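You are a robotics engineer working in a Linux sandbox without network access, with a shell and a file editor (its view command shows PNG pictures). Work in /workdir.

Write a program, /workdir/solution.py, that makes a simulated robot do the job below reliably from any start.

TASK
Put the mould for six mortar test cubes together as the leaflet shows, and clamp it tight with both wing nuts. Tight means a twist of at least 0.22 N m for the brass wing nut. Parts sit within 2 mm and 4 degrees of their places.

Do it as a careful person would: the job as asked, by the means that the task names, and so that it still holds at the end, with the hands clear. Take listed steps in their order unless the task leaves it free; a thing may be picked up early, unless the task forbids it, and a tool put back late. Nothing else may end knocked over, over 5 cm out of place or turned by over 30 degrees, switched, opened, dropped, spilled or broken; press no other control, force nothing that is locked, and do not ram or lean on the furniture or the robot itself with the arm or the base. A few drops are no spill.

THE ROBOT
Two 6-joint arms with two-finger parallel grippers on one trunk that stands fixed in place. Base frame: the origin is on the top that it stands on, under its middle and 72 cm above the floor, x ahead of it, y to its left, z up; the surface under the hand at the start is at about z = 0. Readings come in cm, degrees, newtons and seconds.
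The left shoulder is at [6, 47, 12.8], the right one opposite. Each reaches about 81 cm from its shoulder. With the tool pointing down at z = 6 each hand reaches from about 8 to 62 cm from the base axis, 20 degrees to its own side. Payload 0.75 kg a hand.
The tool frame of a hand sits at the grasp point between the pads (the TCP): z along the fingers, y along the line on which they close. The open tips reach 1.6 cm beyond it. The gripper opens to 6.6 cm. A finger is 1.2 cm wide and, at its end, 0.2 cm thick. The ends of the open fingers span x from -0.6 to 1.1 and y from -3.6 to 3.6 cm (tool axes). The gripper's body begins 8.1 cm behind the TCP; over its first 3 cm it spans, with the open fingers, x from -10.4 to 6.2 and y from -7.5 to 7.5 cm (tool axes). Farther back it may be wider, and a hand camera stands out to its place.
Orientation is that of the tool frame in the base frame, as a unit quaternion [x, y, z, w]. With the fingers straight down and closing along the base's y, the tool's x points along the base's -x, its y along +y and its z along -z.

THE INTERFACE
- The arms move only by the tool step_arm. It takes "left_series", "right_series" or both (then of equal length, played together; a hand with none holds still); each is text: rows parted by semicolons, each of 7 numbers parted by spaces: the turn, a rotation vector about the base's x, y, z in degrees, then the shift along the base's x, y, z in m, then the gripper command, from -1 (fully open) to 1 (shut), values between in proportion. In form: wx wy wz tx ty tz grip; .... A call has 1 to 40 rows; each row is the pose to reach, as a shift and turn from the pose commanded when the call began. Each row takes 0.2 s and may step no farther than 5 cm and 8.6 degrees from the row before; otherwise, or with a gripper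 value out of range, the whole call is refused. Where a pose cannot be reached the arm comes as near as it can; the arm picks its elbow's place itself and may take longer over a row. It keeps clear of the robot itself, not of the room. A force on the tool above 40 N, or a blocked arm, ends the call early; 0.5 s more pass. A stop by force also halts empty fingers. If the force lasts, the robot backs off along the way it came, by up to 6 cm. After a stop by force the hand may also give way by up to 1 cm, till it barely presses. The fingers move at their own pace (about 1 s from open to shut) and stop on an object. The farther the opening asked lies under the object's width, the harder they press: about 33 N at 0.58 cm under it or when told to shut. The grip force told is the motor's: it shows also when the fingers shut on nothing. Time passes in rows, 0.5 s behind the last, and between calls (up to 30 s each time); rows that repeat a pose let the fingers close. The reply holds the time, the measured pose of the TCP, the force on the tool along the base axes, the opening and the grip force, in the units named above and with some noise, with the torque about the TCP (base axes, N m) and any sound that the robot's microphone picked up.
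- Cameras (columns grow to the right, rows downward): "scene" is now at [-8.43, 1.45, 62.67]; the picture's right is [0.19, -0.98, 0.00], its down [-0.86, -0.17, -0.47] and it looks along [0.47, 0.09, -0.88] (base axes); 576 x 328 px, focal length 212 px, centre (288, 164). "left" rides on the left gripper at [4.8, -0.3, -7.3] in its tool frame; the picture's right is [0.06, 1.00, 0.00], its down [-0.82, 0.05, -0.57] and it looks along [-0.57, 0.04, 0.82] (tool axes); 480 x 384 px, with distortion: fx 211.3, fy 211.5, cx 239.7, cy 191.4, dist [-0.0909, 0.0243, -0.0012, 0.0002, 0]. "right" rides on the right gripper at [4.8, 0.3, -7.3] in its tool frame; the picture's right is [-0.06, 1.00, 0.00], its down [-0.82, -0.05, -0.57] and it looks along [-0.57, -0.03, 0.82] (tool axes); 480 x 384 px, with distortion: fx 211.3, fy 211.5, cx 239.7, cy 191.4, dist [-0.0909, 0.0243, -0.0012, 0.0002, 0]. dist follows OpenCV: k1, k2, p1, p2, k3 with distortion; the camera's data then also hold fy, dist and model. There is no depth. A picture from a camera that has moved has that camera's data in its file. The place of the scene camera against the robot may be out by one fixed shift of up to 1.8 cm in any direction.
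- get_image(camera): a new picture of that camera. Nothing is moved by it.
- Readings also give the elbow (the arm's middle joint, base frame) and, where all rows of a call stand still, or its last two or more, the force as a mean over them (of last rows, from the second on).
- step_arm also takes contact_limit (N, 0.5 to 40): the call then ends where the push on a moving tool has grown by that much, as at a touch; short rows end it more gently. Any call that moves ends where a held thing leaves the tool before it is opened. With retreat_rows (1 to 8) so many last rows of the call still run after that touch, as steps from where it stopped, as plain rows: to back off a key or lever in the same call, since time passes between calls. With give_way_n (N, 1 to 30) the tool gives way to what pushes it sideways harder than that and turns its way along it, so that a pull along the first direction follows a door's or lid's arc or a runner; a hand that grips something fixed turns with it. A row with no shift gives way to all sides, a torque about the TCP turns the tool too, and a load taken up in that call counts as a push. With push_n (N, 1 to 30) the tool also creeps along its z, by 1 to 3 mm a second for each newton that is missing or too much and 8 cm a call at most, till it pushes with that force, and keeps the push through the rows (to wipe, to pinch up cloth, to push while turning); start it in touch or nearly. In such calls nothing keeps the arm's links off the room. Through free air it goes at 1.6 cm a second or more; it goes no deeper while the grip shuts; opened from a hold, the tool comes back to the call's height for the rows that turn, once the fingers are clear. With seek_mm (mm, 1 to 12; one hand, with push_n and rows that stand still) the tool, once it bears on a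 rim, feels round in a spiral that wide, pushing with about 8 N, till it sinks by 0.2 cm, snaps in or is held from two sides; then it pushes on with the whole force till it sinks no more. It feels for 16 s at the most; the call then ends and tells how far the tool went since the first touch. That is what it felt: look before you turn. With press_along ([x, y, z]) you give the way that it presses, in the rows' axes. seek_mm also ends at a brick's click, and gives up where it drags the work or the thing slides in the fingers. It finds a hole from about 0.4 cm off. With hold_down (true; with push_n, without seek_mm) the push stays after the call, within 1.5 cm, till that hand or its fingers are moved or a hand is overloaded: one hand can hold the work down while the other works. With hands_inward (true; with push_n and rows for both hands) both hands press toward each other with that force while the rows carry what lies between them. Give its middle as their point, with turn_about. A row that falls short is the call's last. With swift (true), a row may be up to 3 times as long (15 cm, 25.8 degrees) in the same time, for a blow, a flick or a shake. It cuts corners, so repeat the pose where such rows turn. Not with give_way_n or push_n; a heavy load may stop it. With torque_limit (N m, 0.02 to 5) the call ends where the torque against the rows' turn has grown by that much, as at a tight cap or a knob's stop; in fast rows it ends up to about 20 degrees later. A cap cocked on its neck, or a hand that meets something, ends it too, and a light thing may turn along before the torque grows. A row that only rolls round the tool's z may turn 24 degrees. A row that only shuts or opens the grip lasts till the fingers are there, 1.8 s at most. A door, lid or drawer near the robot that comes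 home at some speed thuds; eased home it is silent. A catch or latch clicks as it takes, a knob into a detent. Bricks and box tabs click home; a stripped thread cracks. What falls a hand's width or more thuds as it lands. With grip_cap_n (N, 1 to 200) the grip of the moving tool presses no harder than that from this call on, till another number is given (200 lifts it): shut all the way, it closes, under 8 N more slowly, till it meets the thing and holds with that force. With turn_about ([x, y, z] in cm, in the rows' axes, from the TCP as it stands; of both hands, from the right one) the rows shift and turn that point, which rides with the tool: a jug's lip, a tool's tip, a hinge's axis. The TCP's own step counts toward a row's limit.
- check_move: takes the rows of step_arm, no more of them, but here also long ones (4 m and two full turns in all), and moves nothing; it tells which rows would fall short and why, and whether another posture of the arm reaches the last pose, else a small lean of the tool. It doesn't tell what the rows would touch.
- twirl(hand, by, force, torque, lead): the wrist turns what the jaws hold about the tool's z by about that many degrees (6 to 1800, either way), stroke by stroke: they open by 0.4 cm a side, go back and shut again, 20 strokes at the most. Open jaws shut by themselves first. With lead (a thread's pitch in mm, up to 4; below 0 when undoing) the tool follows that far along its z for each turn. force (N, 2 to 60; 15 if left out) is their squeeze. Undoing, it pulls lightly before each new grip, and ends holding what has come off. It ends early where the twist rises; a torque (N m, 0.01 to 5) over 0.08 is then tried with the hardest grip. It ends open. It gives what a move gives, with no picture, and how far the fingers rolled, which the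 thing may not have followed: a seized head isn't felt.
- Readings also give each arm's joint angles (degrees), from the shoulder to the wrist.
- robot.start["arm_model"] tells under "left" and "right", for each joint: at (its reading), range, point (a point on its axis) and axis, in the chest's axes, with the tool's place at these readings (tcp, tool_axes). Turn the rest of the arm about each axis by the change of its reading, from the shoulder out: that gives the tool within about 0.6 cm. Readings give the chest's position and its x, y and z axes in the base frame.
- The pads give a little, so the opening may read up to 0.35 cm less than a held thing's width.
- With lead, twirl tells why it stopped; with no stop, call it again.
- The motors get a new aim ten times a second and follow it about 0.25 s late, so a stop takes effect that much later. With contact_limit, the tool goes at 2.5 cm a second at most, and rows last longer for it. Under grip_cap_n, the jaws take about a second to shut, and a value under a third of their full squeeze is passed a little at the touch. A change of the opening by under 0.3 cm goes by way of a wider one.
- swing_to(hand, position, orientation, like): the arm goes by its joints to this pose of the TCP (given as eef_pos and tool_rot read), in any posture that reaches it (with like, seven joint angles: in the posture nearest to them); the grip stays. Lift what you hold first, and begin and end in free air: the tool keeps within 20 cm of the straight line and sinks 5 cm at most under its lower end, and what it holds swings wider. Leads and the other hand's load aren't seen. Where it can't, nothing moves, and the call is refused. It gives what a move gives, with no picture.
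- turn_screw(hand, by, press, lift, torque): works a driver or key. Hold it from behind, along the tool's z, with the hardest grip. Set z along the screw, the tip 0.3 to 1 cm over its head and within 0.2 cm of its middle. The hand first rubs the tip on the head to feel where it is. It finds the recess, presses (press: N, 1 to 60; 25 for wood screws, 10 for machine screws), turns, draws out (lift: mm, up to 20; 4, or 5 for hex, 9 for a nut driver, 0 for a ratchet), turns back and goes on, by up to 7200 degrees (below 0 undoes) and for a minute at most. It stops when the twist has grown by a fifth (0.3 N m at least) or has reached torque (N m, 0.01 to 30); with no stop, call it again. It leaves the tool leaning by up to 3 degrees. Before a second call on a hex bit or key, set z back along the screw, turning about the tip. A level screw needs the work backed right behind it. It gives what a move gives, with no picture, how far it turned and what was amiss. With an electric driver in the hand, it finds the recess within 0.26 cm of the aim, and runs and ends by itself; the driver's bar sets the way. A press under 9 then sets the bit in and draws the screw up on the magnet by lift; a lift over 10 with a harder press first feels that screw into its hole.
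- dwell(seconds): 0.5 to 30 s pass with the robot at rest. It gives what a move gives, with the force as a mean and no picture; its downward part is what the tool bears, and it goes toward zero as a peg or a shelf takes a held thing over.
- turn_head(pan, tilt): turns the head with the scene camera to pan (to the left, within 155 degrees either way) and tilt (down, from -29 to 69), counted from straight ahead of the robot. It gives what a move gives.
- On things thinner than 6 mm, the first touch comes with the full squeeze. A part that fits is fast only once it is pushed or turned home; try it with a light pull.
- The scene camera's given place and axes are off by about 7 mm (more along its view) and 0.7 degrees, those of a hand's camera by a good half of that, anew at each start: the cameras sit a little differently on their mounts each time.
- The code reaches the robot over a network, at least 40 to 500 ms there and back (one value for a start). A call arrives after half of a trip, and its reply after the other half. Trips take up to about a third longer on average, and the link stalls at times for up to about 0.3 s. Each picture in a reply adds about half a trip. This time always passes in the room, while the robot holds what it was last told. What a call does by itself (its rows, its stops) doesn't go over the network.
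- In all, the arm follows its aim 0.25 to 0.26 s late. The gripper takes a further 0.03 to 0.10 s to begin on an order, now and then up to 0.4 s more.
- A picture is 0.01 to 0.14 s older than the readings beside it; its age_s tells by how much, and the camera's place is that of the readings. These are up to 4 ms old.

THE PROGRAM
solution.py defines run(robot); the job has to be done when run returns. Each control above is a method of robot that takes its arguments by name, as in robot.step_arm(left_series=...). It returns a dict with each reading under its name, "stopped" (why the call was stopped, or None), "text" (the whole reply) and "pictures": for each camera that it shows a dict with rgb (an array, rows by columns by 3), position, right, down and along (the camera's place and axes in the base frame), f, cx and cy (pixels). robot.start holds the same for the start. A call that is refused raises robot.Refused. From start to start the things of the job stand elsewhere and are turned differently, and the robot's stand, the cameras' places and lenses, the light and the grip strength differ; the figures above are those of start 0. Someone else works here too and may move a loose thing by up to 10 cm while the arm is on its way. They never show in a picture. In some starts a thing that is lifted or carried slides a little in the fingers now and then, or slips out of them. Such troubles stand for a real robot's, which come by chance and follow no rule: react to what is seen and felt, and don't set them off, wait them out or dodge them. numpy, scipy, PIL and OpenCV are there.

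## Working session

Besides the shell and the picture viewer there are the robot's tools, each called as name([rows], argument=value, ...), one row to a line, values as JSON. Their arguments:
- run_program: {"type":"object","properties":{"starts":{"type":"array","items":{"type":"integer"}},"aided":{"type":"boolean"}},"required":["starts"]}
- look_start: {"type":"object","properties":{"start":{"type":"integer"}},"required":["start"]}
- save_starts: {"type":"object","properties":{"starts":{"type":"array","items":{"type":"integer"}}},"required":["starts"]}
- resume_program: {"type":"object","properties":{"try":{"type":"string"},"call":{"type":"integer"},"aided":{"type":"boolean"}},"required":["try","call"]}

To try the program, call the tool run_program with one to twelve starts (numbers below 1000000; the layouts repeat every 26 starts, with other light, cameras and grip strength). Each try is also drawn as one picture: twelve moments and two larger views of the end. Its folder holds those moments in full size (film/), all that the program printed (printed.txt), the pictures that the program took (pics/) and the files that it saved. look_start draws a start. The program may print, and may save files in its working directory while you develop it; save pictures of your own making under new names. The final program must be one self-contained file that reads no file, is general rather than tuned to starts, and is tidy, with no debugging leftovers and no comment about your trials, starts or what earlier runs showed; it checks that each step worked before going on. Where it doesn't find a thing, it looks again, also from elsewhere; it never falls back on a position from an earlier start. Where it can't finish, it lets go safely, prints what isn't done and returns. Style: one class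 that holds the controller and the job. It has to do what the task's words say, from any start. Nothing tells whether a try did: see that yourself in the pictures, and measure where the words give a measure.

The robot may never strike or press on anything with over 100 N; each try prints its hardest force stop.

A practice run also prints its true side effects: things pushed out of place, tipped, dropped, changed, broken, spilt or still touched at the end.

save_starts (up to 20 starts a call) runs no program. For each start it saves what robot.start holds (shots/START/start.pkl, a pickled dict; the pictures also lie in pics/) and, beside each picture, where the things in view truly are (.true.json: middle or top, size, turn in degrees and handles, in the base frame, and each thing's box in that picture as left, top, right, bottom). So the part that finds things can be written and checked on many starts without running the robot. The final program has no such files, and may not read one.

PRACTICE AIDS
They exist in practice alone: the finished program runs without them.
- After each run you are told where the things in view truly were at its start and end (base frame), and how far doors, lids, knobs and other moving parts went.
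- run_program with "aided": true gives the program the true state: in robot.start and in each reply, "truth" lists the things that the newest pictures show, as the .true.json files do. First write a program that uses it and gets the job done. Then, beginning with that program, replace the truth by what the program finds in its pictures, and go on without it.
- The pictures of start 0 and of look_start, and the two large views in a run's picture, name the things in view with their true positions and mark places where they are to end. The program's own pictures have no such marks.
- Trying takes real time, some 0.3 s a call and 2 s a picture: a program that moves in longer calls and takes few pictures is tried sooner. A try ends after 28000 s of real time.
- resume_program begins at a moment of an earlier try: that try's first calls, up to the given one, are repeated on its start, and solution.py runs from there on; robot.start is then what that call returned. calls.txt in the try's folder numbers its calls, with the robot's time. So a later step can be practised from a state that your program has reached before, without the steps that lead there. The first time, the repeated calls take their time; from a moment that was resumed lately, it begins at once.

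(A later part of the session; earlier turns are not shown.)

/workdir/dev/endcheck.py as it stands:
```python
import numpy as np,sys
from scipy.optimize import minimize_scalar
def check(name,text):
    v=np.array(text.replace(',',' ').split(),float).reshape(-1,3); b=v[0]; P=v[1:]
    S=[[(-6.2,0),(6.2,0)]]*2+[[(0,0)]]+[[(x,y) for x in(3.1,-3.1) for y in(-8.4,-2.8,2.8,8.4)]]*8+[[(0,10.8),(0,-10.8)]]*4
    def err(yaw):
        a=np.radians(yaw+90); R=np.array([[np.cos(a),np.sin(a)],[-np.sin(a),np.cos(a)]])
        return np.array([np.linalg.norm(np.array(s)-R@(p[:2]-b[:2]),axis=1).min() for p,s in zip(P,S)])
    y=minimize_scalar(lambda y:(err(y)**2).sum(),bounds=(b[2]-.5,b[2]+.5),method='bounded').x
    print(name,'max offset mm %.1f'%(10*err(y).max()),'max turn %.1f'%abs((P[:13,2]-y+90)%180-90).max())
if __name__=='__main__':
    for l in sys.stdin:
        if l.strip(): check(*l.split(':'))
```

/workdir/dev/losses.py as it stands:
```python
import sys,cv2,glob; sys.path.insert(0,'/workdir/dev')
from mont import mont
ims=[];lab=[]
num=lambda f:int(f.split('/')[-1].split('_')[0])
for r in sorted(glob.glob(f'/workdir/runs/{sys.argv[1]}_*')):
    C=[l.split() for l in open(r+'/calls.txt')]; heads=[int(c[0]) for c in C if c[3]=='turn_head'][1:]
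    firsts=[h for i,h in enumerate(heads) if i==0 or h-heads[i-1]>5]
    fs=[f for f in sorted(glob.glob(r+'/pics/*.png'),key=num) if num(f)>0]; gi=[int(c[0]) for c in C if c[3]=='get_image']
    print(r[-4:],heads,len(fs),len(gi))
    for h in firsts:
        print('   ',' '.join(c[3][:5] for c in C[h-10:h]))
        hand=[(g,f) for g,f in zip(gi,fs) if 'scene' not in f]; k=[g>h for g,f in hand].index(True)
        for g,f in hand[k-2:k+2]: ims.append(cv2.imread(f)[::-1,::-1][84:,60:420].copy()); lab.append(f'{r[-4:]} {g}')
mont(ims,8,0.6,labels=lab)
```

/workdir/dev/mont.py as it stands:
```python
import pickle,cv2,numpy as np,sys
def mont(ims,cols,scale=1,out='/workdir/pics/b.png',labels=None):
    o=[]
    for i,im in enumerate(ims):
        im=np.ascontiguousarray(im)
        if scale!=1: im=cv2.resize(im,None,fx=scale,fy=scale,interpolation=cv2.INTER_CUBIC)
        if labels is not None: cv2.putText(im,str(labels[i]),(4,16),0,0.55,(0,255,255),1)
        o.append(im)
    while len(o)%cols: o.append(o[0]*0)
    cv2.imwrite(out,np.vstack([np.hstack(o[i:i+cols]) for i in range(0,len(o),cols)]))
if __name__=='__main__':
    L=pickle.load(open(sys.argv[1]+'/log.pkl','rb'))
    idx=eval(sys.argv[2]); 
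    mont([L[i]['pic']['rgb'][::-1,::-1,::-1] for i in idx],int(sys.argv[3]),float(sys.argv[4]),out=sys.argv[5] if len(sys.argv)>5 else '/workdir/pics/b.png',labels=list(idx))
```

View /workdir/pics/b.png

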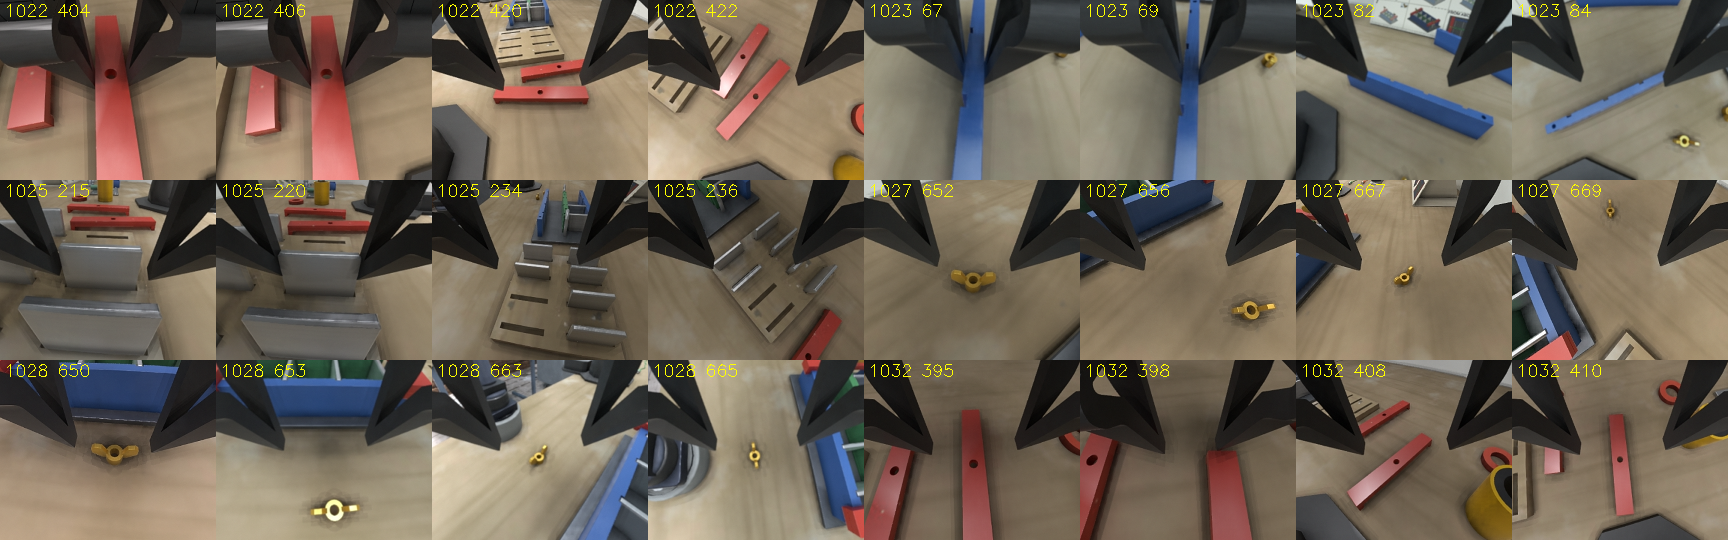

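```bash
cd /workdir; cmp solution.py dev/final_b.py && echo same; grep -n -E '^(import|from|class) ' solution.py; grep -n -i -E 'print\(|__import__|pickle|truth|debug|trial|sleep|dwell|todo|imwrite' solution.py; grep -n '#' solution.py | cut -c1-110 | sed 's/-\{10,\}/--/'
```

```text
same
8:from contextlib import suppress
9:from itertools import combinations, islice, product
10:from types import SimpleNamespace as Record
12:import cv2
13:import numpy as np
14:from scipy.spatial import ConvexHull, cKDTree
15:from scipy.spatial.transform import Rotation
614:class MouldJob:
2006:            print('The mould is put together and both wing nuts are tight.')
2008:            print(f'Stopped, as {trouble}. Not done: {", ".join(name for name, _ in steps)}.')
22:# -- poses
114:# -- shapes
306:# -- pictures
466:# -- arms
558:# -- the job
628:    # -- belief
718:    # -- seeing
1013:    # -- moving
1217:    # -- finding things
1382:    # -- planning
1528:    # -- handling things
1730:    # -- seating things
1835:    # -- the wing nuts
1915:    # -- the steps
```

run_program(starts=[1034,1035,2003,3116,4229,5342,6455,7568,8681,9794,10907,12020])

```text
start 1034: the program ran to its end; ended at 1461 s after 798 calls; force stops 0; side effects: none; picture: runs/037_start1034/film.png
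truly, at the start (base frame, cm): mould base middle [26.2, -0.3, 4.1], turned -81.0 degrees; outer mould wall middle [22.6, 29.8, 2.5], turned -84.0 degrees; outer mould wall middle [36.8, 28.2, 2.5], turned -87.0 degrees; middle mould wall middle [28.6, 31.2, 2.5], turned -89.0 degrees; mould partition middle [19.2, -18.7, 2.9], turned -90.0 degrees; mould partition middle [19.2, -22.9, 2.9], turned -90.0 degrees; mould partition middle [19.2, -27.1, 2.9], turned -90.0 degrees; mould partition middle [19.2, -31.3, 2.9], turned -90.0 degrees; mould partition middle [27.8, -18.7, 2.9], turned -90.0 degrees; mould partition middle [27.8, -22.9, 2.9], turned -90.0 degrees; mould partition middle [27.8, -27.1, 2.9], turned -90.0 degrees; mould partition middle [27.8, -31.3, 2.9], turned -90.0 degrees; mould yoke middle [25.5, -37.3, 0.9], turned -78.0 degrees; mould yoke middle [37.3, -46.2, 0.9], turned -104.0 degrees; brass wing nut middle [7.2, 15.5, 1.2], turned -85.0 degrees; brass wing nut middle [16.6, 20.3, 1.2], turned -94.0 degrees
truly, at the end (base frame, cm): mould base middle [26.2, -0.3, 4.1], turned -81.0 degrees; outer mould wall middle [32.3, 0.7, 3.5], turned 99.0 degrees; outer mould wall middle [20.1, -1.2, 3.5], turned -81.0 degrees; middle mould wall middle [26.2, -0.3, 3.5], turned -81.0 degrees; mould partition middle [27.9, 8.5, 3.5], turned -81.0 degrees; mould partition middle [28.9, 3.0, 3.5], turned -81.0 degrees; mould partition middle [29.8, -2.5, 3.5], turned -81.0 degrees; mould partition middle [30.6, -8.0, 3.5], turned -81.0 degrees; mould partition middle [21.9, 7.6, 3.5], turned -81.0 degrees; mould partition middle [22.8, 2.0, 3.5], turned -81.0 degrees; mould partition middle [23.7, -3.5, 3.5], turned -81.0 degrees; mould partition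 middle [24.5, -9.0, 3.5], turned -81.0 degrees; mould yoke middle [24.5, 10.4, 6.1], turned 99.0 degrees; mould yoke middle [27.9, -10.9, 6.1], turned -81.0 degrees; brass wing nut middle [27.9, -10.9, 8.1], turned 132.0 degrees; brass wing nut middle [24.5, 10.4, 8.1], turned 89.0 degrees
The mould is put together and both wing nuts are tight.

start 1035: the program ran to its end; ended at 1519 s after 811 calls; force stops 0; side effects: none; picture: runs/037_start1035/film.png
truly, at the start (base frame, cm): mould base middle [30.1, -1.0, 4.1], turned -91.0 degrees; outer mould wall middle [29.6, 29.9, 2.5], turned -88.0 degrees; outer mould wall middle [41.7, 28.6, 2.5], turned -86.0 degrees; middle mould wall middle [36.8, 26.7, 2.5], turned -87.0 degrees; mould partition middle [24.2, -18.7, 2.9], turned -90.0 degrees; mould partition middle [24.2, -22.9, 2.9], turned -90.0 degrees; mould partition middle [24.2, -27.1, 2.9], turned -90.0 degrees; mould partition middle [24.2, -31.3, 2.9], turned -90.0 degrees; mould partition middle [32.8, -18.7, 2.9], turned -90.0 degrees; mould partition middle [32.8, -22.9, 2.9], turned -90.0 degrees; mould partition middle [32.8, -27.1, 2.9], turned -90.0 degrees; mould partition middle [32.8, -31.3, 2.9], turned -90.0 degrees; mould yoke middle [29.6, -38.3, 0.9], turned -89.0 degrees; mould yoke middle [36.0, -45.0, 0.9], turned -109.0 degrees; brass wing nut middle [14.1, 8.3, 1.2], turned -108.0 degrees; brass wing nut middle [14.0, 22.2, 1.2], turned -60.0 degrees
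truly, at the end (base frame, cm): mould base middle [30.1, -1.0, 4.1], turned -91.0 degrees; outer mould wall middle [23.9, -0.9, 3.5], turned -91.0 degrees; outer mould wall middle [36.3, -1.1, 3.5], turned 89.0 degrees; middle mould wall middle [30.1, -1.0, 3.5], turned -91.0 degrees; mould partition middle [33.4, 7.3, 3.5], turned -91.0 degrees; mould partition middle [33.2, 1.7, 3.5], turned -91.0 degrees; mould partition middle [33.2, -3.9, 3.5], turned -91.0 degrees; mould partition middle [33.0, -9.5, 3.5], turned -91.0 degrees; mould partition middle [27.2, 7.4, 3.5], turned -91.0 degrees; mould partition middle [27.0, 1.9, 3.5], turned -91.0 degrees; mould partition middle [27.0, -3.7, 3.5], turned -91.0 degrees; mould partition middle [26.9, -9.3, 3.5], turned -91.0 degrees; mould yoke middle [30.3, 9.8, 6.1], turned 89.0 degrees; mould yoke middle [29.9, -11.9, 6.1], turned -91.0 degrees; brass wing nut middle [29.8, -11.8, 8.1], turned -42.0 degrees; brass wing nut middle [30.3, 9.8, 8.1], turned 62.0 degrees
The mould is put together and both wing nuts are tight.

start 2003: the program ran to its end; ended at 422 s after 230 calls; force stops 0; side effects: none; picture: runs/037_start2003/film.png
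truly, at the start (base frame, cm): mould base middle [20.7, -1.4, 4.1], turned -90.0 degrees; outer mould wall middle [24.0, 27.5, 2.5], turned -90.0 degrees; outer mould wall middle [39.0, 18.4, 2.5], turned -97.0 degrees; middle mould wall middle [27.9, 32.7, 2.5], turned -89.0 degrees; mould partition middle [19.2, -18.7, 2.9], turned -90.0 degrees; mould partition middle [19.2, -22.9, 2.9], turned -90.0 degrees; mould partition middle [19.2, -27.1, 2.9], turned -90.0 degrees; mould partition middle [19.2, -31.3, 2.9], turned -90.0 degrees; mould partition middle [27.8, -18.7, 2.9], turned -90.0 degrees; mould partition middle [27.8, -22.9, 2.9], turned -90.0 degrees; mould partition middle [27.8, -27.1, 2.9], turned -90.0 degrees; mould partition middle [27.8, -31.3, 2.9], turned -90.0 degrees; mould yoke middle [21.1, -36.4, 0.9], turned -94.0 degrees; mould yoke middle [25.2, -47.5, 0.9], turned -101.0 degrees; brass wing nut middle [10.4, 20.7, 1.2], turned -127.0 degrees; brass wing nut middle [4.6, 19.2, 1.2], turned -126.0 degrees
truly, at the end (base frame, cm): mould base middle [20.7, -1.4, 4.1], turned -90.0 degrees; outer mould wall middle [14.5, -1.4, 3.5], turned -90.0 degrees; outer mould wall middle [26.9, -1.3, 3.5], turned 90.0 degrees; middle mould wall middle [20.6, -1.3, 3.5], turned -90.0 degrees; mould partition middle [19.2, -18.7, 2.9], turned -90.0 degrees; mould partition middle [23.7, 2.1, 2.5], turned 0.0 degrees; mould partition middle [23.9, -4.1, 3.5], turned -90.0 degrees; mould partition middle [23.9, -9.7, 3.5], turned -90.0 degrees; mould partition middle [27.8, -18.7, 2.9], turned -90.0 degrees; mould partition middle [27.8, -22.9, 2.9], turned -90.0 degrees; mould partition middle [27.8, -27.1, 2.9], turned -90.0 degrees; mould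 partition middle [27.8, -31.3, 2.9], turned -90.0 degrees; mould yoke middle [21.1, -36.4, 0.9], turned -94.0 degrees; mould yoke middle [25.2, -47.5, 0.9], turned -101.0 degrees; brass wing nut middle [10.4, 20.7, 1.2], turned -127.0 degrees; brass wing nut middle [4.6, 19.2, 1.2], turned -126.0 degrees
Stopped, as the right arm was stopped on its way: it fell short. Not done: the partitions, the yokes, the wing nuts.

start 3116: the program ran to its end; ended at 1437 s after 853 calls; force stops 0; side effects: none; picture: runs/037_start3116/film.png
truly, at the start (base frame, cm): mould base middle [30.6, -0.2, 4.1], turned -95.0 degrees; outer mould wall middle [16.9, 25.2, 2.5], turned -100.0 degrees; outer mould wall middle [27.9, 33.3, 2.5], turned -77.0 degrees; middle mould wall middle [35.4, 34.4, 2.5], turned -90.0 degrees; mould partition middle [24.2, -18.7, 2.9], turned -90.0 degrees; mould partition middle [24.2, -22.9, 2.9], turned -90.0 degrees; mould partition middle [24.2, -27.1, 2.9], turned -90.0 degrees; mould partition middle [24.2, -31.3, 2.9], turned -90.0 degrees; mould partition middle [32.8, -18.7, 2.9], turned -90.0 degrees; mould partition middle [32.8, -22.9, 2.9], turned -90.0 degrees; mould partition middle [32.8, -27.1, 2.9], turned -90.0 degrees; mould partition middle [32.8, -31.3, 2.9], turned -90.0 degrees; mould yoke middle [29.1, -37.0, 0.9], turned -95.0 degrees; mould yoke middle [46.2, -31.4, 0.9], turned -77.0 degrees; brass wing nut middle [31.5, 17.7, 1.2], turned -115.0 degrees; brass wing nut middle [22.1, 28.3, 1.2], turned -84.0 degrees
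truly, at the end (base frame, cm): mould base middle [30.6, -0.2, 4.1], turned -95.0 degrees; outer mould wall middle [36.8, -0.8, 3.5], turned 85.0 degrees; outer mould wall middle [24.5, 0.3, 3.5], turned -95.0 degrees; middle mould wall middle [30.6, -0.3, 3.5], turned -95.0 degrees; mould partition middle [34.4, 7.8, 3.5], turned -95.0 degrees; mould partition middle [34.0, 2.2, 3.5], turned -96.0 degrees; mould partition middle [33.5, -3.3, 3.5], turned -95.0 degrees; mould partition middle [33.1, -8.9, 3.5], turned -95.0 degrees; mould partition middle [28.2, 8.4, 3.5], turned -96.0 degrees; mould partition middle [27.8, 2.8, 3.5], turned -96.0 degrees; mould partition middle [27.4, -2.8, 3.5], turned -96.0 degrees; mould partition middle [26.9, -8.4, 3.5], turned -96.0 degrees; mould yoke middle [29.7, -11.0, 6.1], turned -95.0 degrees; mould yoke middle [31.6, 10.6, 6.1], turned 85.0 degrees; brass wing nut middle [29.7, -11.0, 8.1], turned -61.0 degrees; brass wing nut middle [31.6, 10.5, 8.1], turned 117.0 degrees
The mould is put together and both wing nuts are tight.

start 4229: the program ran to its end; ended at 1484 s after 799 calls; force stops 0; side effects: none; picture: runs/037_start4229/film.png
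truly, at the start (base frame, cm): mould base middle [25.3, 10.2, 4.1], turned -99.0 degrees; outer mould wall middle [28.9, 38.4, 2.5], turned -87.0 degrees; outer mould wall middle [45.6, 29.6, 2.5], turned -76.0 degrees; middle mould wall middle [37.8, 42.9, 2.5], turned -88.0 degrees; mould partition middle [24.2, -8.7, 2.9], turned -90.0 degrees; mould partition middle [24.2, -12.9, 2.9], turned -90.0 degrees; mould partition middle [24.2, -17.1, 2.9], turned -90.0 degrees; mould partition middle [24.2, -21.3, 2.9], turned -90.0 degrees; mould partition middle [32.8, -8.7, 2.9], turned -90.0 degrees; mould partition middle [32.8, -12.9, 2.9], turned -90.0 degrees; mould partition middle [32.8, -17.1, 2.9], turned -90.0 degrees; mould partition middle [32.8, -21.3, 2.9], turned -90.0 degrees; mould yoke middle [27.8, -27.7, 0.9], turned -92.0 degrees; mould yoke middle [33.4, -37.9, 0.9], turned -74.0 degrees; brass wing nut middle [14.5, 31.1, 1.2], turned -70.0 degrees; brass wing nut middle [8.6, 24.2, 1.2], turned -100.0 degrees
truly, at the end (base frame, cm): mould base middle [25.3, 10.2, 4.1], turned -99.0 degrees; outer mould wall middle [19.1, 11.2, 3.5], turned -99.0 degrees; outer mould wall middle [31.4, 9.1, 3.5], turned 80.0 degrees; middle mould wall middle [25.2, 10.1, 3.5], turned -100.0 degrees; mould partition middle [29.7, 17.9, 3.5], turned -100.0 degrees; mould partition middle [28.8, 12.4, 3.5], turned -100.0 degrees; mould partition middle [27.8, 6.9, 3.5], turned -100.0 degrees; mould partition middle [26.9, 1.4, 3.5], turned -100.0 degrees; mould partition middle [23.6, 18.9, 3.5], turned -100.0 degrees; mould partition middle [22.6, 13.4, 3.5], turned -100.0 degrees; mould partition middle [21.7, 7.9, 3.5], turned -99.0 degrees; mould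 partition middle [20.8, 2.4, 3.5], turned -99.0 degrees; mould yoke middle [27.0, 20.8, 6.1], turned 81.0 degrees; mould yoke middle [23.5, -0.5, 6.1], turned -99.0 degrees; brass wing nut middle [27.0, 20.8, 8.1], turned 113.0 degrees; brass wing nut middle [23.5, -0.5, 8.1], turned 128.0 degrees
The mould is put together and both wing nuts are tight.

start 5342: the program ran to its end; ended at 2094 s after 935 calls; force stops 0; side effects: none; picture: runs/037_start5342/film.png
truly, at the start (base frame, cm): mould base middle [25.2, -0.4, 4.1], turned -86.0 degrees; outer mould wall middle [12.9, 22.5, 2.5], turned -87.0 degrees; outer mould wall middle [26.8, 29.7, 2.5], turned -93.0 degrees; middle mould wall middle [35.8, 24.9, 2.5], turned -82.0 degrees; mould partition middle [19.2, -18.7, 2.9], turned -90.0 degrees; mould partition middle [19.2, -22.9, 2.9], turned -90.0 degrees; mould partition middle [19.2, -27.1, 2.9], turned -90.0 degrees; mould partition middle [19.2, -31.3, 2.9], turned -90.0 degrees; mould partition middle [27.8, -18.7, 2.9], turned -90.0 degrees; mould partition middle [27.8, -22.9, 2.9], turned -90.0 degrees; mould partition middle [27.8, -27.1, 2.9], turned -90.0 degrees; mould partition middle [27.8, -31.3, 2.9], turned -90.0 degrees; mould yoke middle [33.6, -37.3, 0.9], turned -85.0 degrees; mould yoke middle [31.7, -47.1, 0.9], turned -67.0 degrees; brass wing nut middle [9.1, 8.6, 1.2], turned -94.0 degrees; brass wing nut middle [20.9, 21.3, 1.2], turned -60.0 degrees
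truly, at the end (base frame, cm): mould base middle [25.2, -0.4, 4.1], turned -86.0 degrees; outer mould wall middle [31.4, 0.0, 3.5], turned 94.0 degrees; outer mould wall middle [19.0, -0.8, 3.5], turned -86.0 degrees; middle mould wall middle [25.2, -0.4, 3.5], turned -87.0 degrees; mould partition middle [27.7, 8.2, 3.5], turned -86.0 degrees; mould partition middle [28.1, 2.6, 3.5], turned -86.0 degrees; mould partition middle [28.4, -3.0, 3.5], turned -86.0 degrees; mould partition middle [28.8, -8.6, 3.5], turned -86.0 degrees; mould partition middle [21.6, 7.8, 3.5], turned -86.0 degrees; mould partition middle [22.0, 2.2, 3.5], turned -87.0 degrees; mould partition middle [22.3, -3.4, 3.5], turned -86.0 degrees; mould partition middle [22.6, -9.0, 3.5], turned -87.0 degrees; mould yoke middle [25.9, -11.3, 6.1], turned -87.0 degrees; mould yoke middle [24.5, 10.4, 6.1], turned 94.0 degrees; brass wing nut middle [21.9, -5.3, 2.3], turned 154.0 degrees; brass wing nut middle [24.5, 10.3, 8.1], turned 123.0 degrees
Stopped, as no nut gets into its place, after many attempts. Not done: the wing nuts.

start 6455: the program ran to its end; ended at 1352 s after 829 calls; force stops 0; side effects: none; picture: runs/037_start6455/film.png
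truly, at the start (base frame, cm): mould base middle [31.4, -0.3, 4.1], turned -96.0 degrees; outer mould wall middle [28.9, 30.4, 2.5], turned -87.0 degrees; outer mould wall middle [41.6, 29.7, 2.5], turned -86.0 degrees; middle mould wall middle [49.3, 27.7, 2.5], turned -78.0 degrees; mould partition middle [24.2, -18.7, 2.9], turned -90.0 degrees; mould partition middle [24.2, -22.9, 2.9], turned -90.0 degrees; mould partition middle [24.2, -27.1, 2.9], turned -90.0 degrees; mould partition middle [24.2, -31.3, 2.9], turned -90.0 degrees; mould partition middle [32.8, -18.7, 2.9], turned -90.0 degrees; mould partition middle [32.8, -22.9, 2.9], turned -90.0 degrees; mould partition middle [32.8, -27.1, 2.9], turned -90.0 degrees; mould partition middle [32.8, -31.3, 2.9], turned -90.0 degrees; mould yoke middle [32.3, -38.1, 0.9], turned -91.0 degrees; mould yoke middle [37.9, -44.0, 0.9], turned -90.0 degrees; brass wing nut middle [18.4, 14.6, 1.2], turned -113.0 degrees; brass wing nut middle [14.7, 20.6, 1.2], turned -52.0 degrees
truly, at the end (base frame, cm): mould base middle [31.4, -0.3, 4.1], turned -96.0 degrees; outer mould wall middle [25.2, 0.4, 3.5], turned -96.0 degrees; outer mould wall middle [37.5, -1.1, 3.5], turned 84.0 degrees; middle mould wall middle [31.4, -0.4, 3.5], turned -96.0 degrees; mould partition middle [35.4, 7.6, 3.5], turned -96.0 degrees; mould partition middle [34.8, 2.1, 3.5], turned -97.0 degrees; mould partition middle [34.2, -3.5, 3.5], turned -96.0 degrees; mould partition middle [33.5, -9.0, 3.5], turned -96.0 degrees; mould partition middle [29.2, 8.3, 3.5], turned -97.0 degrees; mould partition middle [28.6, 2.8, 3.5], turned -97.0 degrees; mould partition middle [28.0, -2.8, 3.5], turned -97.0 degrees; mould partition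 middle [27.5, -8.4, 3.5], turned -97.0 degrees; mould yoke middle [32.6, 10.5, 6.1], turned 83.0 degrees; mould yoke middle [30.2, -11.1, 6.1], turned -97.0 degrees; brass wing nut middle [30.2, -11.0, 8.1], turned -176.0 degrees; brass wing nut middle [32.6, 10.4, 8.1], turned -106.0 degrees
The mould is put together and both wing nuts are tight.

start 7568: the program ran to its end; ended at 1359 s after 779 calls; force stops 0; side effects: none; picture: runs/037_start7568/film.png
truly, at the start (base frame, cm): mould base middle [31.6, -0.7, 4.1], turned -97.0 degrees; outer mould wall middle [27.0, 31.5, 2.5], turned -92.0 degrees; outer mould wall middle [42.4, 29.1, 2.5], turned -83.0 degrees; middle mould wall middle [33.1, 30.8, 2.5], turned -86.0 degrees; mould partition middle [24.2, -18.7, 2.9], turned -90.0 degrees; mould partition middle [24.2, -22.9, 2.9], turned -90.0 degrees; mould partition middle [24.2, -27.1, 2.9], turned -90.0 degrees; mould partition middle [24.2, -31.3, 2.9], turned -90.0 degrees; mould partition middle [32.8, -18.7, 2.9], turned -90.0 degrees; mould partition middle [32.8, -22.9, 2.9], turned -90.0 degrees; mould partition middle [32.8, -27.1, 2.9], turned -90.0 degrees; mould partition middle [32.8, -31.3, 2.9], turned -90.0 degrees; mould yoke middle [39.1, -37.5, 0.9], turned -89.0 degrees; mould yoke middle [35.5, -46.6, 0.9], turned -102.0 degrees; brass wing nut middle [13.6, 15.9, 1.2], turned -112.0 degrees; brass wing nut middle [19.0, 18.8, 1.2], turned -76.0 degrees
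truly, at the end (base frame, cm): mould base middle [31.5, -0.7, 4.1], turned -97.0 degrees; outer mould wall middle [37.7, -1.5, 3.5], turned 82.0 degrees; outer mould wall middle [25.4, 0.1, 3.5], turned -97.0 degrees; middle mould wall middle [31.5, -0.7, 3.5], turned -98.0 degrees; mould partition middle [35.7, 7.2, 3.5], turned -98.0 degrees; mould partition middle [35.0, 1.6, 3.5], turned -98.0 degrees; mould partition middle [34.2, -3.9, 3.5], turned -98.0 degrees; mould partition middle [33.6, -9.5, 3.5], turned -98.0 degrees; mould partition middle [29.5, 8.0, 3.5], turned -97.0 degrees; mould partition middle [28.9, 2.4, 3.5], turned -98.0 degrees; mould partition middle [28.1, -3.1, 3.5], turned -97.0 degrees; mould partition middle [27.4, -8.7, 3.5], turned -97.0 degrees; mould yoke middle [32.9, 10.0, 6.1], turned 83.0 degrees; mould yoke middle [30.2, -11.5, 6.1], turned -98.0 degrees; brass wing nut middle [30.2, -11.4, 8.1], turned -51.0 degrees; brass wing nut middle [32.9, 10.0, 8.1], turned -53.0 degrees
The mould is put together and both wing nuts are tight.

start 8681: the program ran to its end; ended at 1520 s after 842 calls; force stops 0; side effects: none; picture: runs/037_start8681/film.png
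truly, at the start (base frame, cm): mould base middle [29.6, -1.2, 4.1], turned -97.0 degrees; outer mould wall middle [27.8, 31.4, 2.5], turned -99.0 degrees; outer mould wall middle [34.4, 33.8, 2.5], turned -87.0 degrees; middle mould wall middle [40.2, 25.9, 2.5], turned -92.0 degrees; mould partition middle [24.2, -18.7, 2.9], turned -90.0 degrees; mould partition middle [24.2, -22.9, 2.9], turned -90.0 degrees; mould partition middle [24.2, -27.1, 2.9], turned -90.0 degrees; mould partition middle [24.2, -31.3, 2.9], turned -90.0 degrees; mould partition middle [32.8, -18.7, 2.9], turned -90.0 degrees; mould partition middle [32.8, -22.9, 2.9], turned -90.0 degrees; mould partition middle [32.8, -27.1, 2.9], turned -90.0 degrees; mould partition middle [32.8, -31.3, 2.9], turned -90.0 degrees; mould yoke middle [29.7, -36.4, 0.9], turned -87.0 degrees; mould yoke middle [38.3, -43.6, 0.9], turned -79.0 degrees; brass wing nut middle [11.8, 8.3, 1.2], turned -58.0 degrees; brass wing nut middle [14.1, 24.6, 1.2], turned -93.0 degrees
truly, at the end (base frame, cm): mould base middle [29.6, -1.2, 4.1], turned -97.0 degrees; outer mould wall middle [35.8, -1.8, 3.5], turned 83.0 degrees; outer mould wall middle [23.5, -0.4, 3.5], turned -97.0 degrees; middle mould wall middle [29.6, -1.1, 3.5], turned -97.0 degrees; mould partition middle [33.7, 6.8, 3.5], turned -97.0 degrees; mould partition middle [33.1, 1.3, 3.5], turned -97.0 degrees; mould partition middle [32.3, -4.2, 3.5], turned -97.0 degrees; mould partition middle [31.7, -9.8, 3.5], turned -97.0 degrees; mould partition middle [27.6, 7.6, 3.5], turned -96.0 degrees; mould partition middle [26.9, 2.0, 3.5], turned -97.0 degrees; mould partition middle [26.3, -3.5, 3.5], turned -97.0 degrees; mould partition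 middle [25.6, -9.1, 3.5], turned -97.0 degrees; mould yoke middle [28.4, -11.8, 6.1], turned -97.0 degrees; mould yoke middle [30.9, 9.6, 6.1], turned 83.0 degrees; brass wing nut middle [28.3, -11.9, 8.1], turned -75.0 degrees; brass wing nut middle [30.9, 9.6, 8.1], turned 102.0 degrees
The mould is put together and both wing nuts are tight.

start 9794: the program ran to its end; ended at 1334 s after 815 calls; force stops 0; side effects: none; picture: runs/037_start9794/film.png
truly, at the start (base frame, cm): mould base middle [24.3, 0.2, 4.1], turned -95.0 degrees; outer mould wall middle [25.2, 28.1, 2.5], turned -90.0 degrees; outer mould wall middle [30.5, 31.7, 2.5], turned -77.0 degrees; middle mould wall middle [44.0, 31.3, 2.5], turned -57.0 degrees; mould partition middle [24.2, -18.7, 2.9], turned -90.0 degrees; mould partition middle [24.2, -22.9, 2.9], turned -90.0 degrees; mould partition middle [24.2, -27.1, 2.9], turned -90.0 degrees; mould partition middle [24.2, -31.3, 2.9], turned -90.0 degrees; mould partition middle [32.8, -18.7, 2.9], turned -90.0 degrees; mould partition middle [32.8, -22.9, 2.9], turned -90.0 degrees; mould partition middle [32.8, -27.1, 2.9], turned -90.0 degrees; mould partition middle [32.8, -31.3, 2.9], turned -90.0 degrees; mould yoke middle [33.3, -37.9, 0.9], turned -95.0 degrees; mould yoke middle [33.2, -46.2, 0.9], turned -93.0 degrees; brass wing nut middle [17.3, 19.8, 1.2], turned -105.0 degrees; brass wing nut middle [13.9, 29.6, 1.2], turned -118.0 degrees
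truly, at the end (base frame, cm): mould base middle [24.3, 0.2, 4.1], turned -95.0 degrees; outer mould wall middle [18.2, 0.8, 3.5], turned -95.0 degrees; outer mould wall middle [30.5, -0.4, 3.5], turned 85.0 degrees; middle mould wall middle [24.3, 0.2, 3.5], turned -95.0 degrees; mould partition middle [28.3, 8.3, 3.5], turned -96.0 degrees; mould partition middle [27.7, 2.7, 3.5], turned -96.0 degrees; mould partition middle [27.2, -2.9, 3.5], turned -96.0 degrees; mould partition middle [26.6, -8.5, 3.5], turned -96.0 degrees; mould partition middle [22.0, 8.9, 3.5], turned -95.0 degrees; mould partition middle [21.5, 3.3, 3.5], turned -96.0 degrees; mould partition middle [21.0, -2.3, 3.5], turned -95.0 degrees; mould partition middle [20.5, -7.9, 3.5], turned -96.0 degrees; mould yoke middle [25.3, 11.0, 6.1], turned 85.0 degrees; mould yoke middle [23.4, -10.5, 6.1], turned -95.0 degrees; brass wing nut middle [25.3, 10.9, 8.1], turned 111.0 degrees; brass wing nut middle [23.3, -10.6, 8.1], turned -44.0 degrees
The mould is put together and both wing nuts are tight.

start 10907: the program ran to its end; ended at 1614 s after 878 calls; force stops 0; side effects: none; picture: runs/037_start10907/film.png
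truly, at the start (base frame, cm): mould base middle [22.6, 0.2, 4.1], turned -104.0 degrees; outer mould wall middle [22.3, 29.5, 2.5], turned -92.0 degrees; outer mould wall middle [39.1, 21.2, 2.5], turned -103.0 degrees; middle mould wall middle [29.7, 30.3, 2.5], turned -105.0 degrees; mould partition middle [19.2, -18.7, 2.9], turned -90.0 degrees; mould partition middle [19.2, -22.9, 2.9], turned -90.0 degrees; mould partition middle [19.2, -27.1, 2.9], turned -90.0 degrees; mould partition middle [19.2, -31.3, 2.9], turned -90.0 degrees; mould partition middle [27.8, -18.7, 2.9], turned -90.0 degrees; mould partition middle [27.8, -22.9, 2.9], turned -90.0 degrees; mould partition middle [27.8, -27.1, 2.9], turned -90.0 degrees; mould partition middle [27.8, -31.3, 2.9], turned -90.0 degrees; mould yoke middle [30.8, -37.6, 0.9], turned -97.0 degrees; mould yoke middle [26.4, -43.4, 0.9], turned -96.0 degrees; brass wing nut middle [11.2, 19.1, 1.2], turned -93.0 degrees; brass wing nut middle [5.9, 20.6, 1.2], turned -113.0 degrees
truly, at the end (base frame, cm): mould base middle [22.6, 0.2, 4.1], turned -104.0 degrees; outer mould wall middle [28.6, -1.3, 3.5], turned 76.0 degrees; outer mould wall middle [16.6, 1.7, 3.5], turned -104.0 degrees; middle mould wall middle [22.6, 0.2, 3.5], turned -104.0 degrees; mould partition middle [27.7, 7.5, 3.5], turned -104.0 degrees; mould partition middle [26.3, 2.1, 3.5], turned -104.0 degrees; mould partition middle [24.9, -3.3, 3.5], turned -104.0 degrees; mould partition middle [23.6, -8.7, 3.5], turned -104.0 degrees; mould partition middle [21.7, 9.1, 3.5], turned -104.0 degrees; mould partition middle [20.2, 3.7, 3.5], turned 76.0 degrees; mould partition middle [18.9, -1.8, 3.5], turned -104.0 degrees; mould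 partition middle [17.5, -7.2, 3.5], turned -104.0 degrees; mould yoke middle [25.2, 10.7, 6.1], turned 76.0 degrees; mould yoke middle [19.9, -10.2, 6.1], turned -104.0 degrees; brass wing nut middle [25.2, 10.6, 8.1], turned 110.0 degrees; brass wing nut middle [19.9, -10.3, 8.1], turned 101.0 degrees
The mould is put together and both wing nuts are tight.

start 12020: the program ran to its end; ended at 1773 s after 914 calls; force stops 0; side effects: none; picture: runs/037_start12020/film.png
truly, at the start (base frame, cm): mould base middle [26.8, 4.1, 4.1], turned -96.0 degrees; outer mould wall middle [22.8, 34.9, 2.5], turned -92.0 degrees; outer mould wall middle [27.1, 34.9, 2.5], turned -95.0 degrees; middle mould wall middle [34.3, 31.9, 2.5], turned -104.0 degrees; mould partition middle [19.2, -13.7, 2.9], turned -90.0 degrees; mould partition middle [19.2, -17.9, 2.9], turned -90.0 degrees; mould partition middle [19.2, -22.1, 2.9], turned -90.0 degrees; mould partition middle [19.2, -26.3, 2.9], turned -90.0 degrees; mould partition middle [27.8, -13.7, 2.9], turned -90.0 degrees; mould partition middle [27.8, -17.9, 2.9], turned -90.0 degrees; mould partition middle [27.8, -22.1, 2.9], turned -90.0 degrees; mould partition middle [27.8, -26.3, 2.9], turned -90.0 degrees; mould yoke middle [29.0, -32.2, 0.9], turned -89.0 degrees; mould yoke middle [24.0, -38.4, 0.9], turned -99.0 degrees; brass wing nut middle [13.6, 16.5, 1.2], turned -67.0 degrees; brass wing nut middle [7.2, 27.2, 1.2], turned -87.0 degrees
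truly, at the end (base frame, cm): mould base middle [26.8, 4.1, 4.1], turned -96.0 degrees; outer mould wall middle [20.6, 4.7, 3.5], turned -96.0 degrees; outer mould wall middle [32.9, 3.4, 3.5], turned 84.0 degrees; middle mould wall middle [26.8, 4.1, 3.5], turned -96.0 degrees; mould partition middle [30.8, 12.1, 3.5], turned -96.0 degrees; mould partition middle [29.6, 0.9, 3.5], turned -96.0 degrees; mould partition middle [29.0, -4.6, 3.5], turned -96.0 degrees; mould partition middle [30.2, 6.5, 3.5], turned -96.0 degrees; mould partition middle [24.6, 12.8, 3.5], turned -96.0 degrees; mould partition middle [24.0, 7.1, 3.5], turned -96.0 degrees; mould partition middle [23.4, 1.6, 3.5], turned -96.0 degrees; mould partition middle [22.8, -4.0, 3.5], turned -96.0 degrees; mould yoke middle [28.0, 14.8, 6.1], turned 84.0 degrees; mould yoke middle [25.7, -6.7, 6.1], turned -96.0 degrees; brass wing nut middle [25.7, -6.7, 8.1], turned 152.0 degrees; brass wing nut middle [27.9, 14.8, 8.1], turned 111.0 degrees
The mould is put together and both wing nuts are tight.
```

```bash
cd /workdir && ls runs | tail -14 && python3 dev/losses.py 037 | tail -40; wc -l src/*.py solution.py
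```

```text
036_start1032
036_start1033
037_start1034
037_start1035
037_start10907
037_start12020
037_start2003
037_start3116
037_start4229
037_start5342
037_start6455
037_start7568
037_start8681
037_start9794
1034 [] 273 273
1035 [] 274 274
0907 [342, 345] 292 292
    step_ step_ get_i step_ swing step_ step_ step_ step_ turn_
2020 [509, 512] 308 308
    step_ get_i step_ get_i step_ step_ swing step_ step_ turn_
2003 [205, 208] 85 85
    get_i step_ get_i step_ step_ swing step_ step_ step_ turn_
3116 [394, 396] 290 290
    step_ step_ get_i step_ step_ get_i step_ step_ step_ turn_
4229 [] 273 273
5342 [677, 680, 700, 702, 713, 715, 726, 728, 739, 741, 752, 754, 765, 767, 779, 781, 793, 795, 806, 808, 819, 822, 833, 836, 847, 849, 860, 862, 880, 882, 893, 895, 913, 924] 352 352
    step_ step_ step_ step_ step_ get_i step_ step_ step_ turn_
    step_ get_i step_ get_i step_ get_i get_i step_ step_ turn_
    step_ step_ get_i step_ get_i step_ get_i get_i step_ turn_
    step_ step_ get_i step_ get_i step_ get_i get_i step_ turn_
    step_ step_ get_i step_ get_i step_ get_i get_i step_ turn_
    step_ step_ get_i step_ get_i step_ get_i get_i step_ turn_
    step_ step_ get_i step_ get_i step_ get_i get_i step_ turn_
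    step_ get_i step_ get_i step_ get_i get_i step_ step_ turn_
    step_ get_i step_ get_i step_ get_i get_i step_ step_ turn_
    step_ step_ get_i step_ get_i step_ get_i get_i step_ turn_
    step_ step_ get_i step_ get_i step_ get_i get_i step_ turn_
    step_ step_ get_i step_ get_i step_ get_i get_i step_ turn_
    step_ step_ get_i step_ get_i step_ get_i get_i step_ turn_
    step_ step_ get_i step_ get_i step_ get_i get_i step_ turn_
    step_ step_ get_i step_ get_i step_ get_i get_i step_ turn_
    step_ step_ get_i step_ get_i step_ get_i get_i step_ turn_
    step_ step_ get_i step_ get_i step_ get_i step_ step_ turn_
    step_ step_ get_i step_ get_i step_ get_i step_ step_ turn_
6455 [] 283 283
7568 [] 270 270
8681 [348, 350] 278 278
    step_ step_ get_i step_ swing step_ step_ step_ step_ turn_
9794 [] 276 276
   556 src/p1_geometry.py
   457 src/p2_core.py
   204 src/p3_motion.py
   821 src/p4_job.py
  2013 solution.py
  4051 total
```

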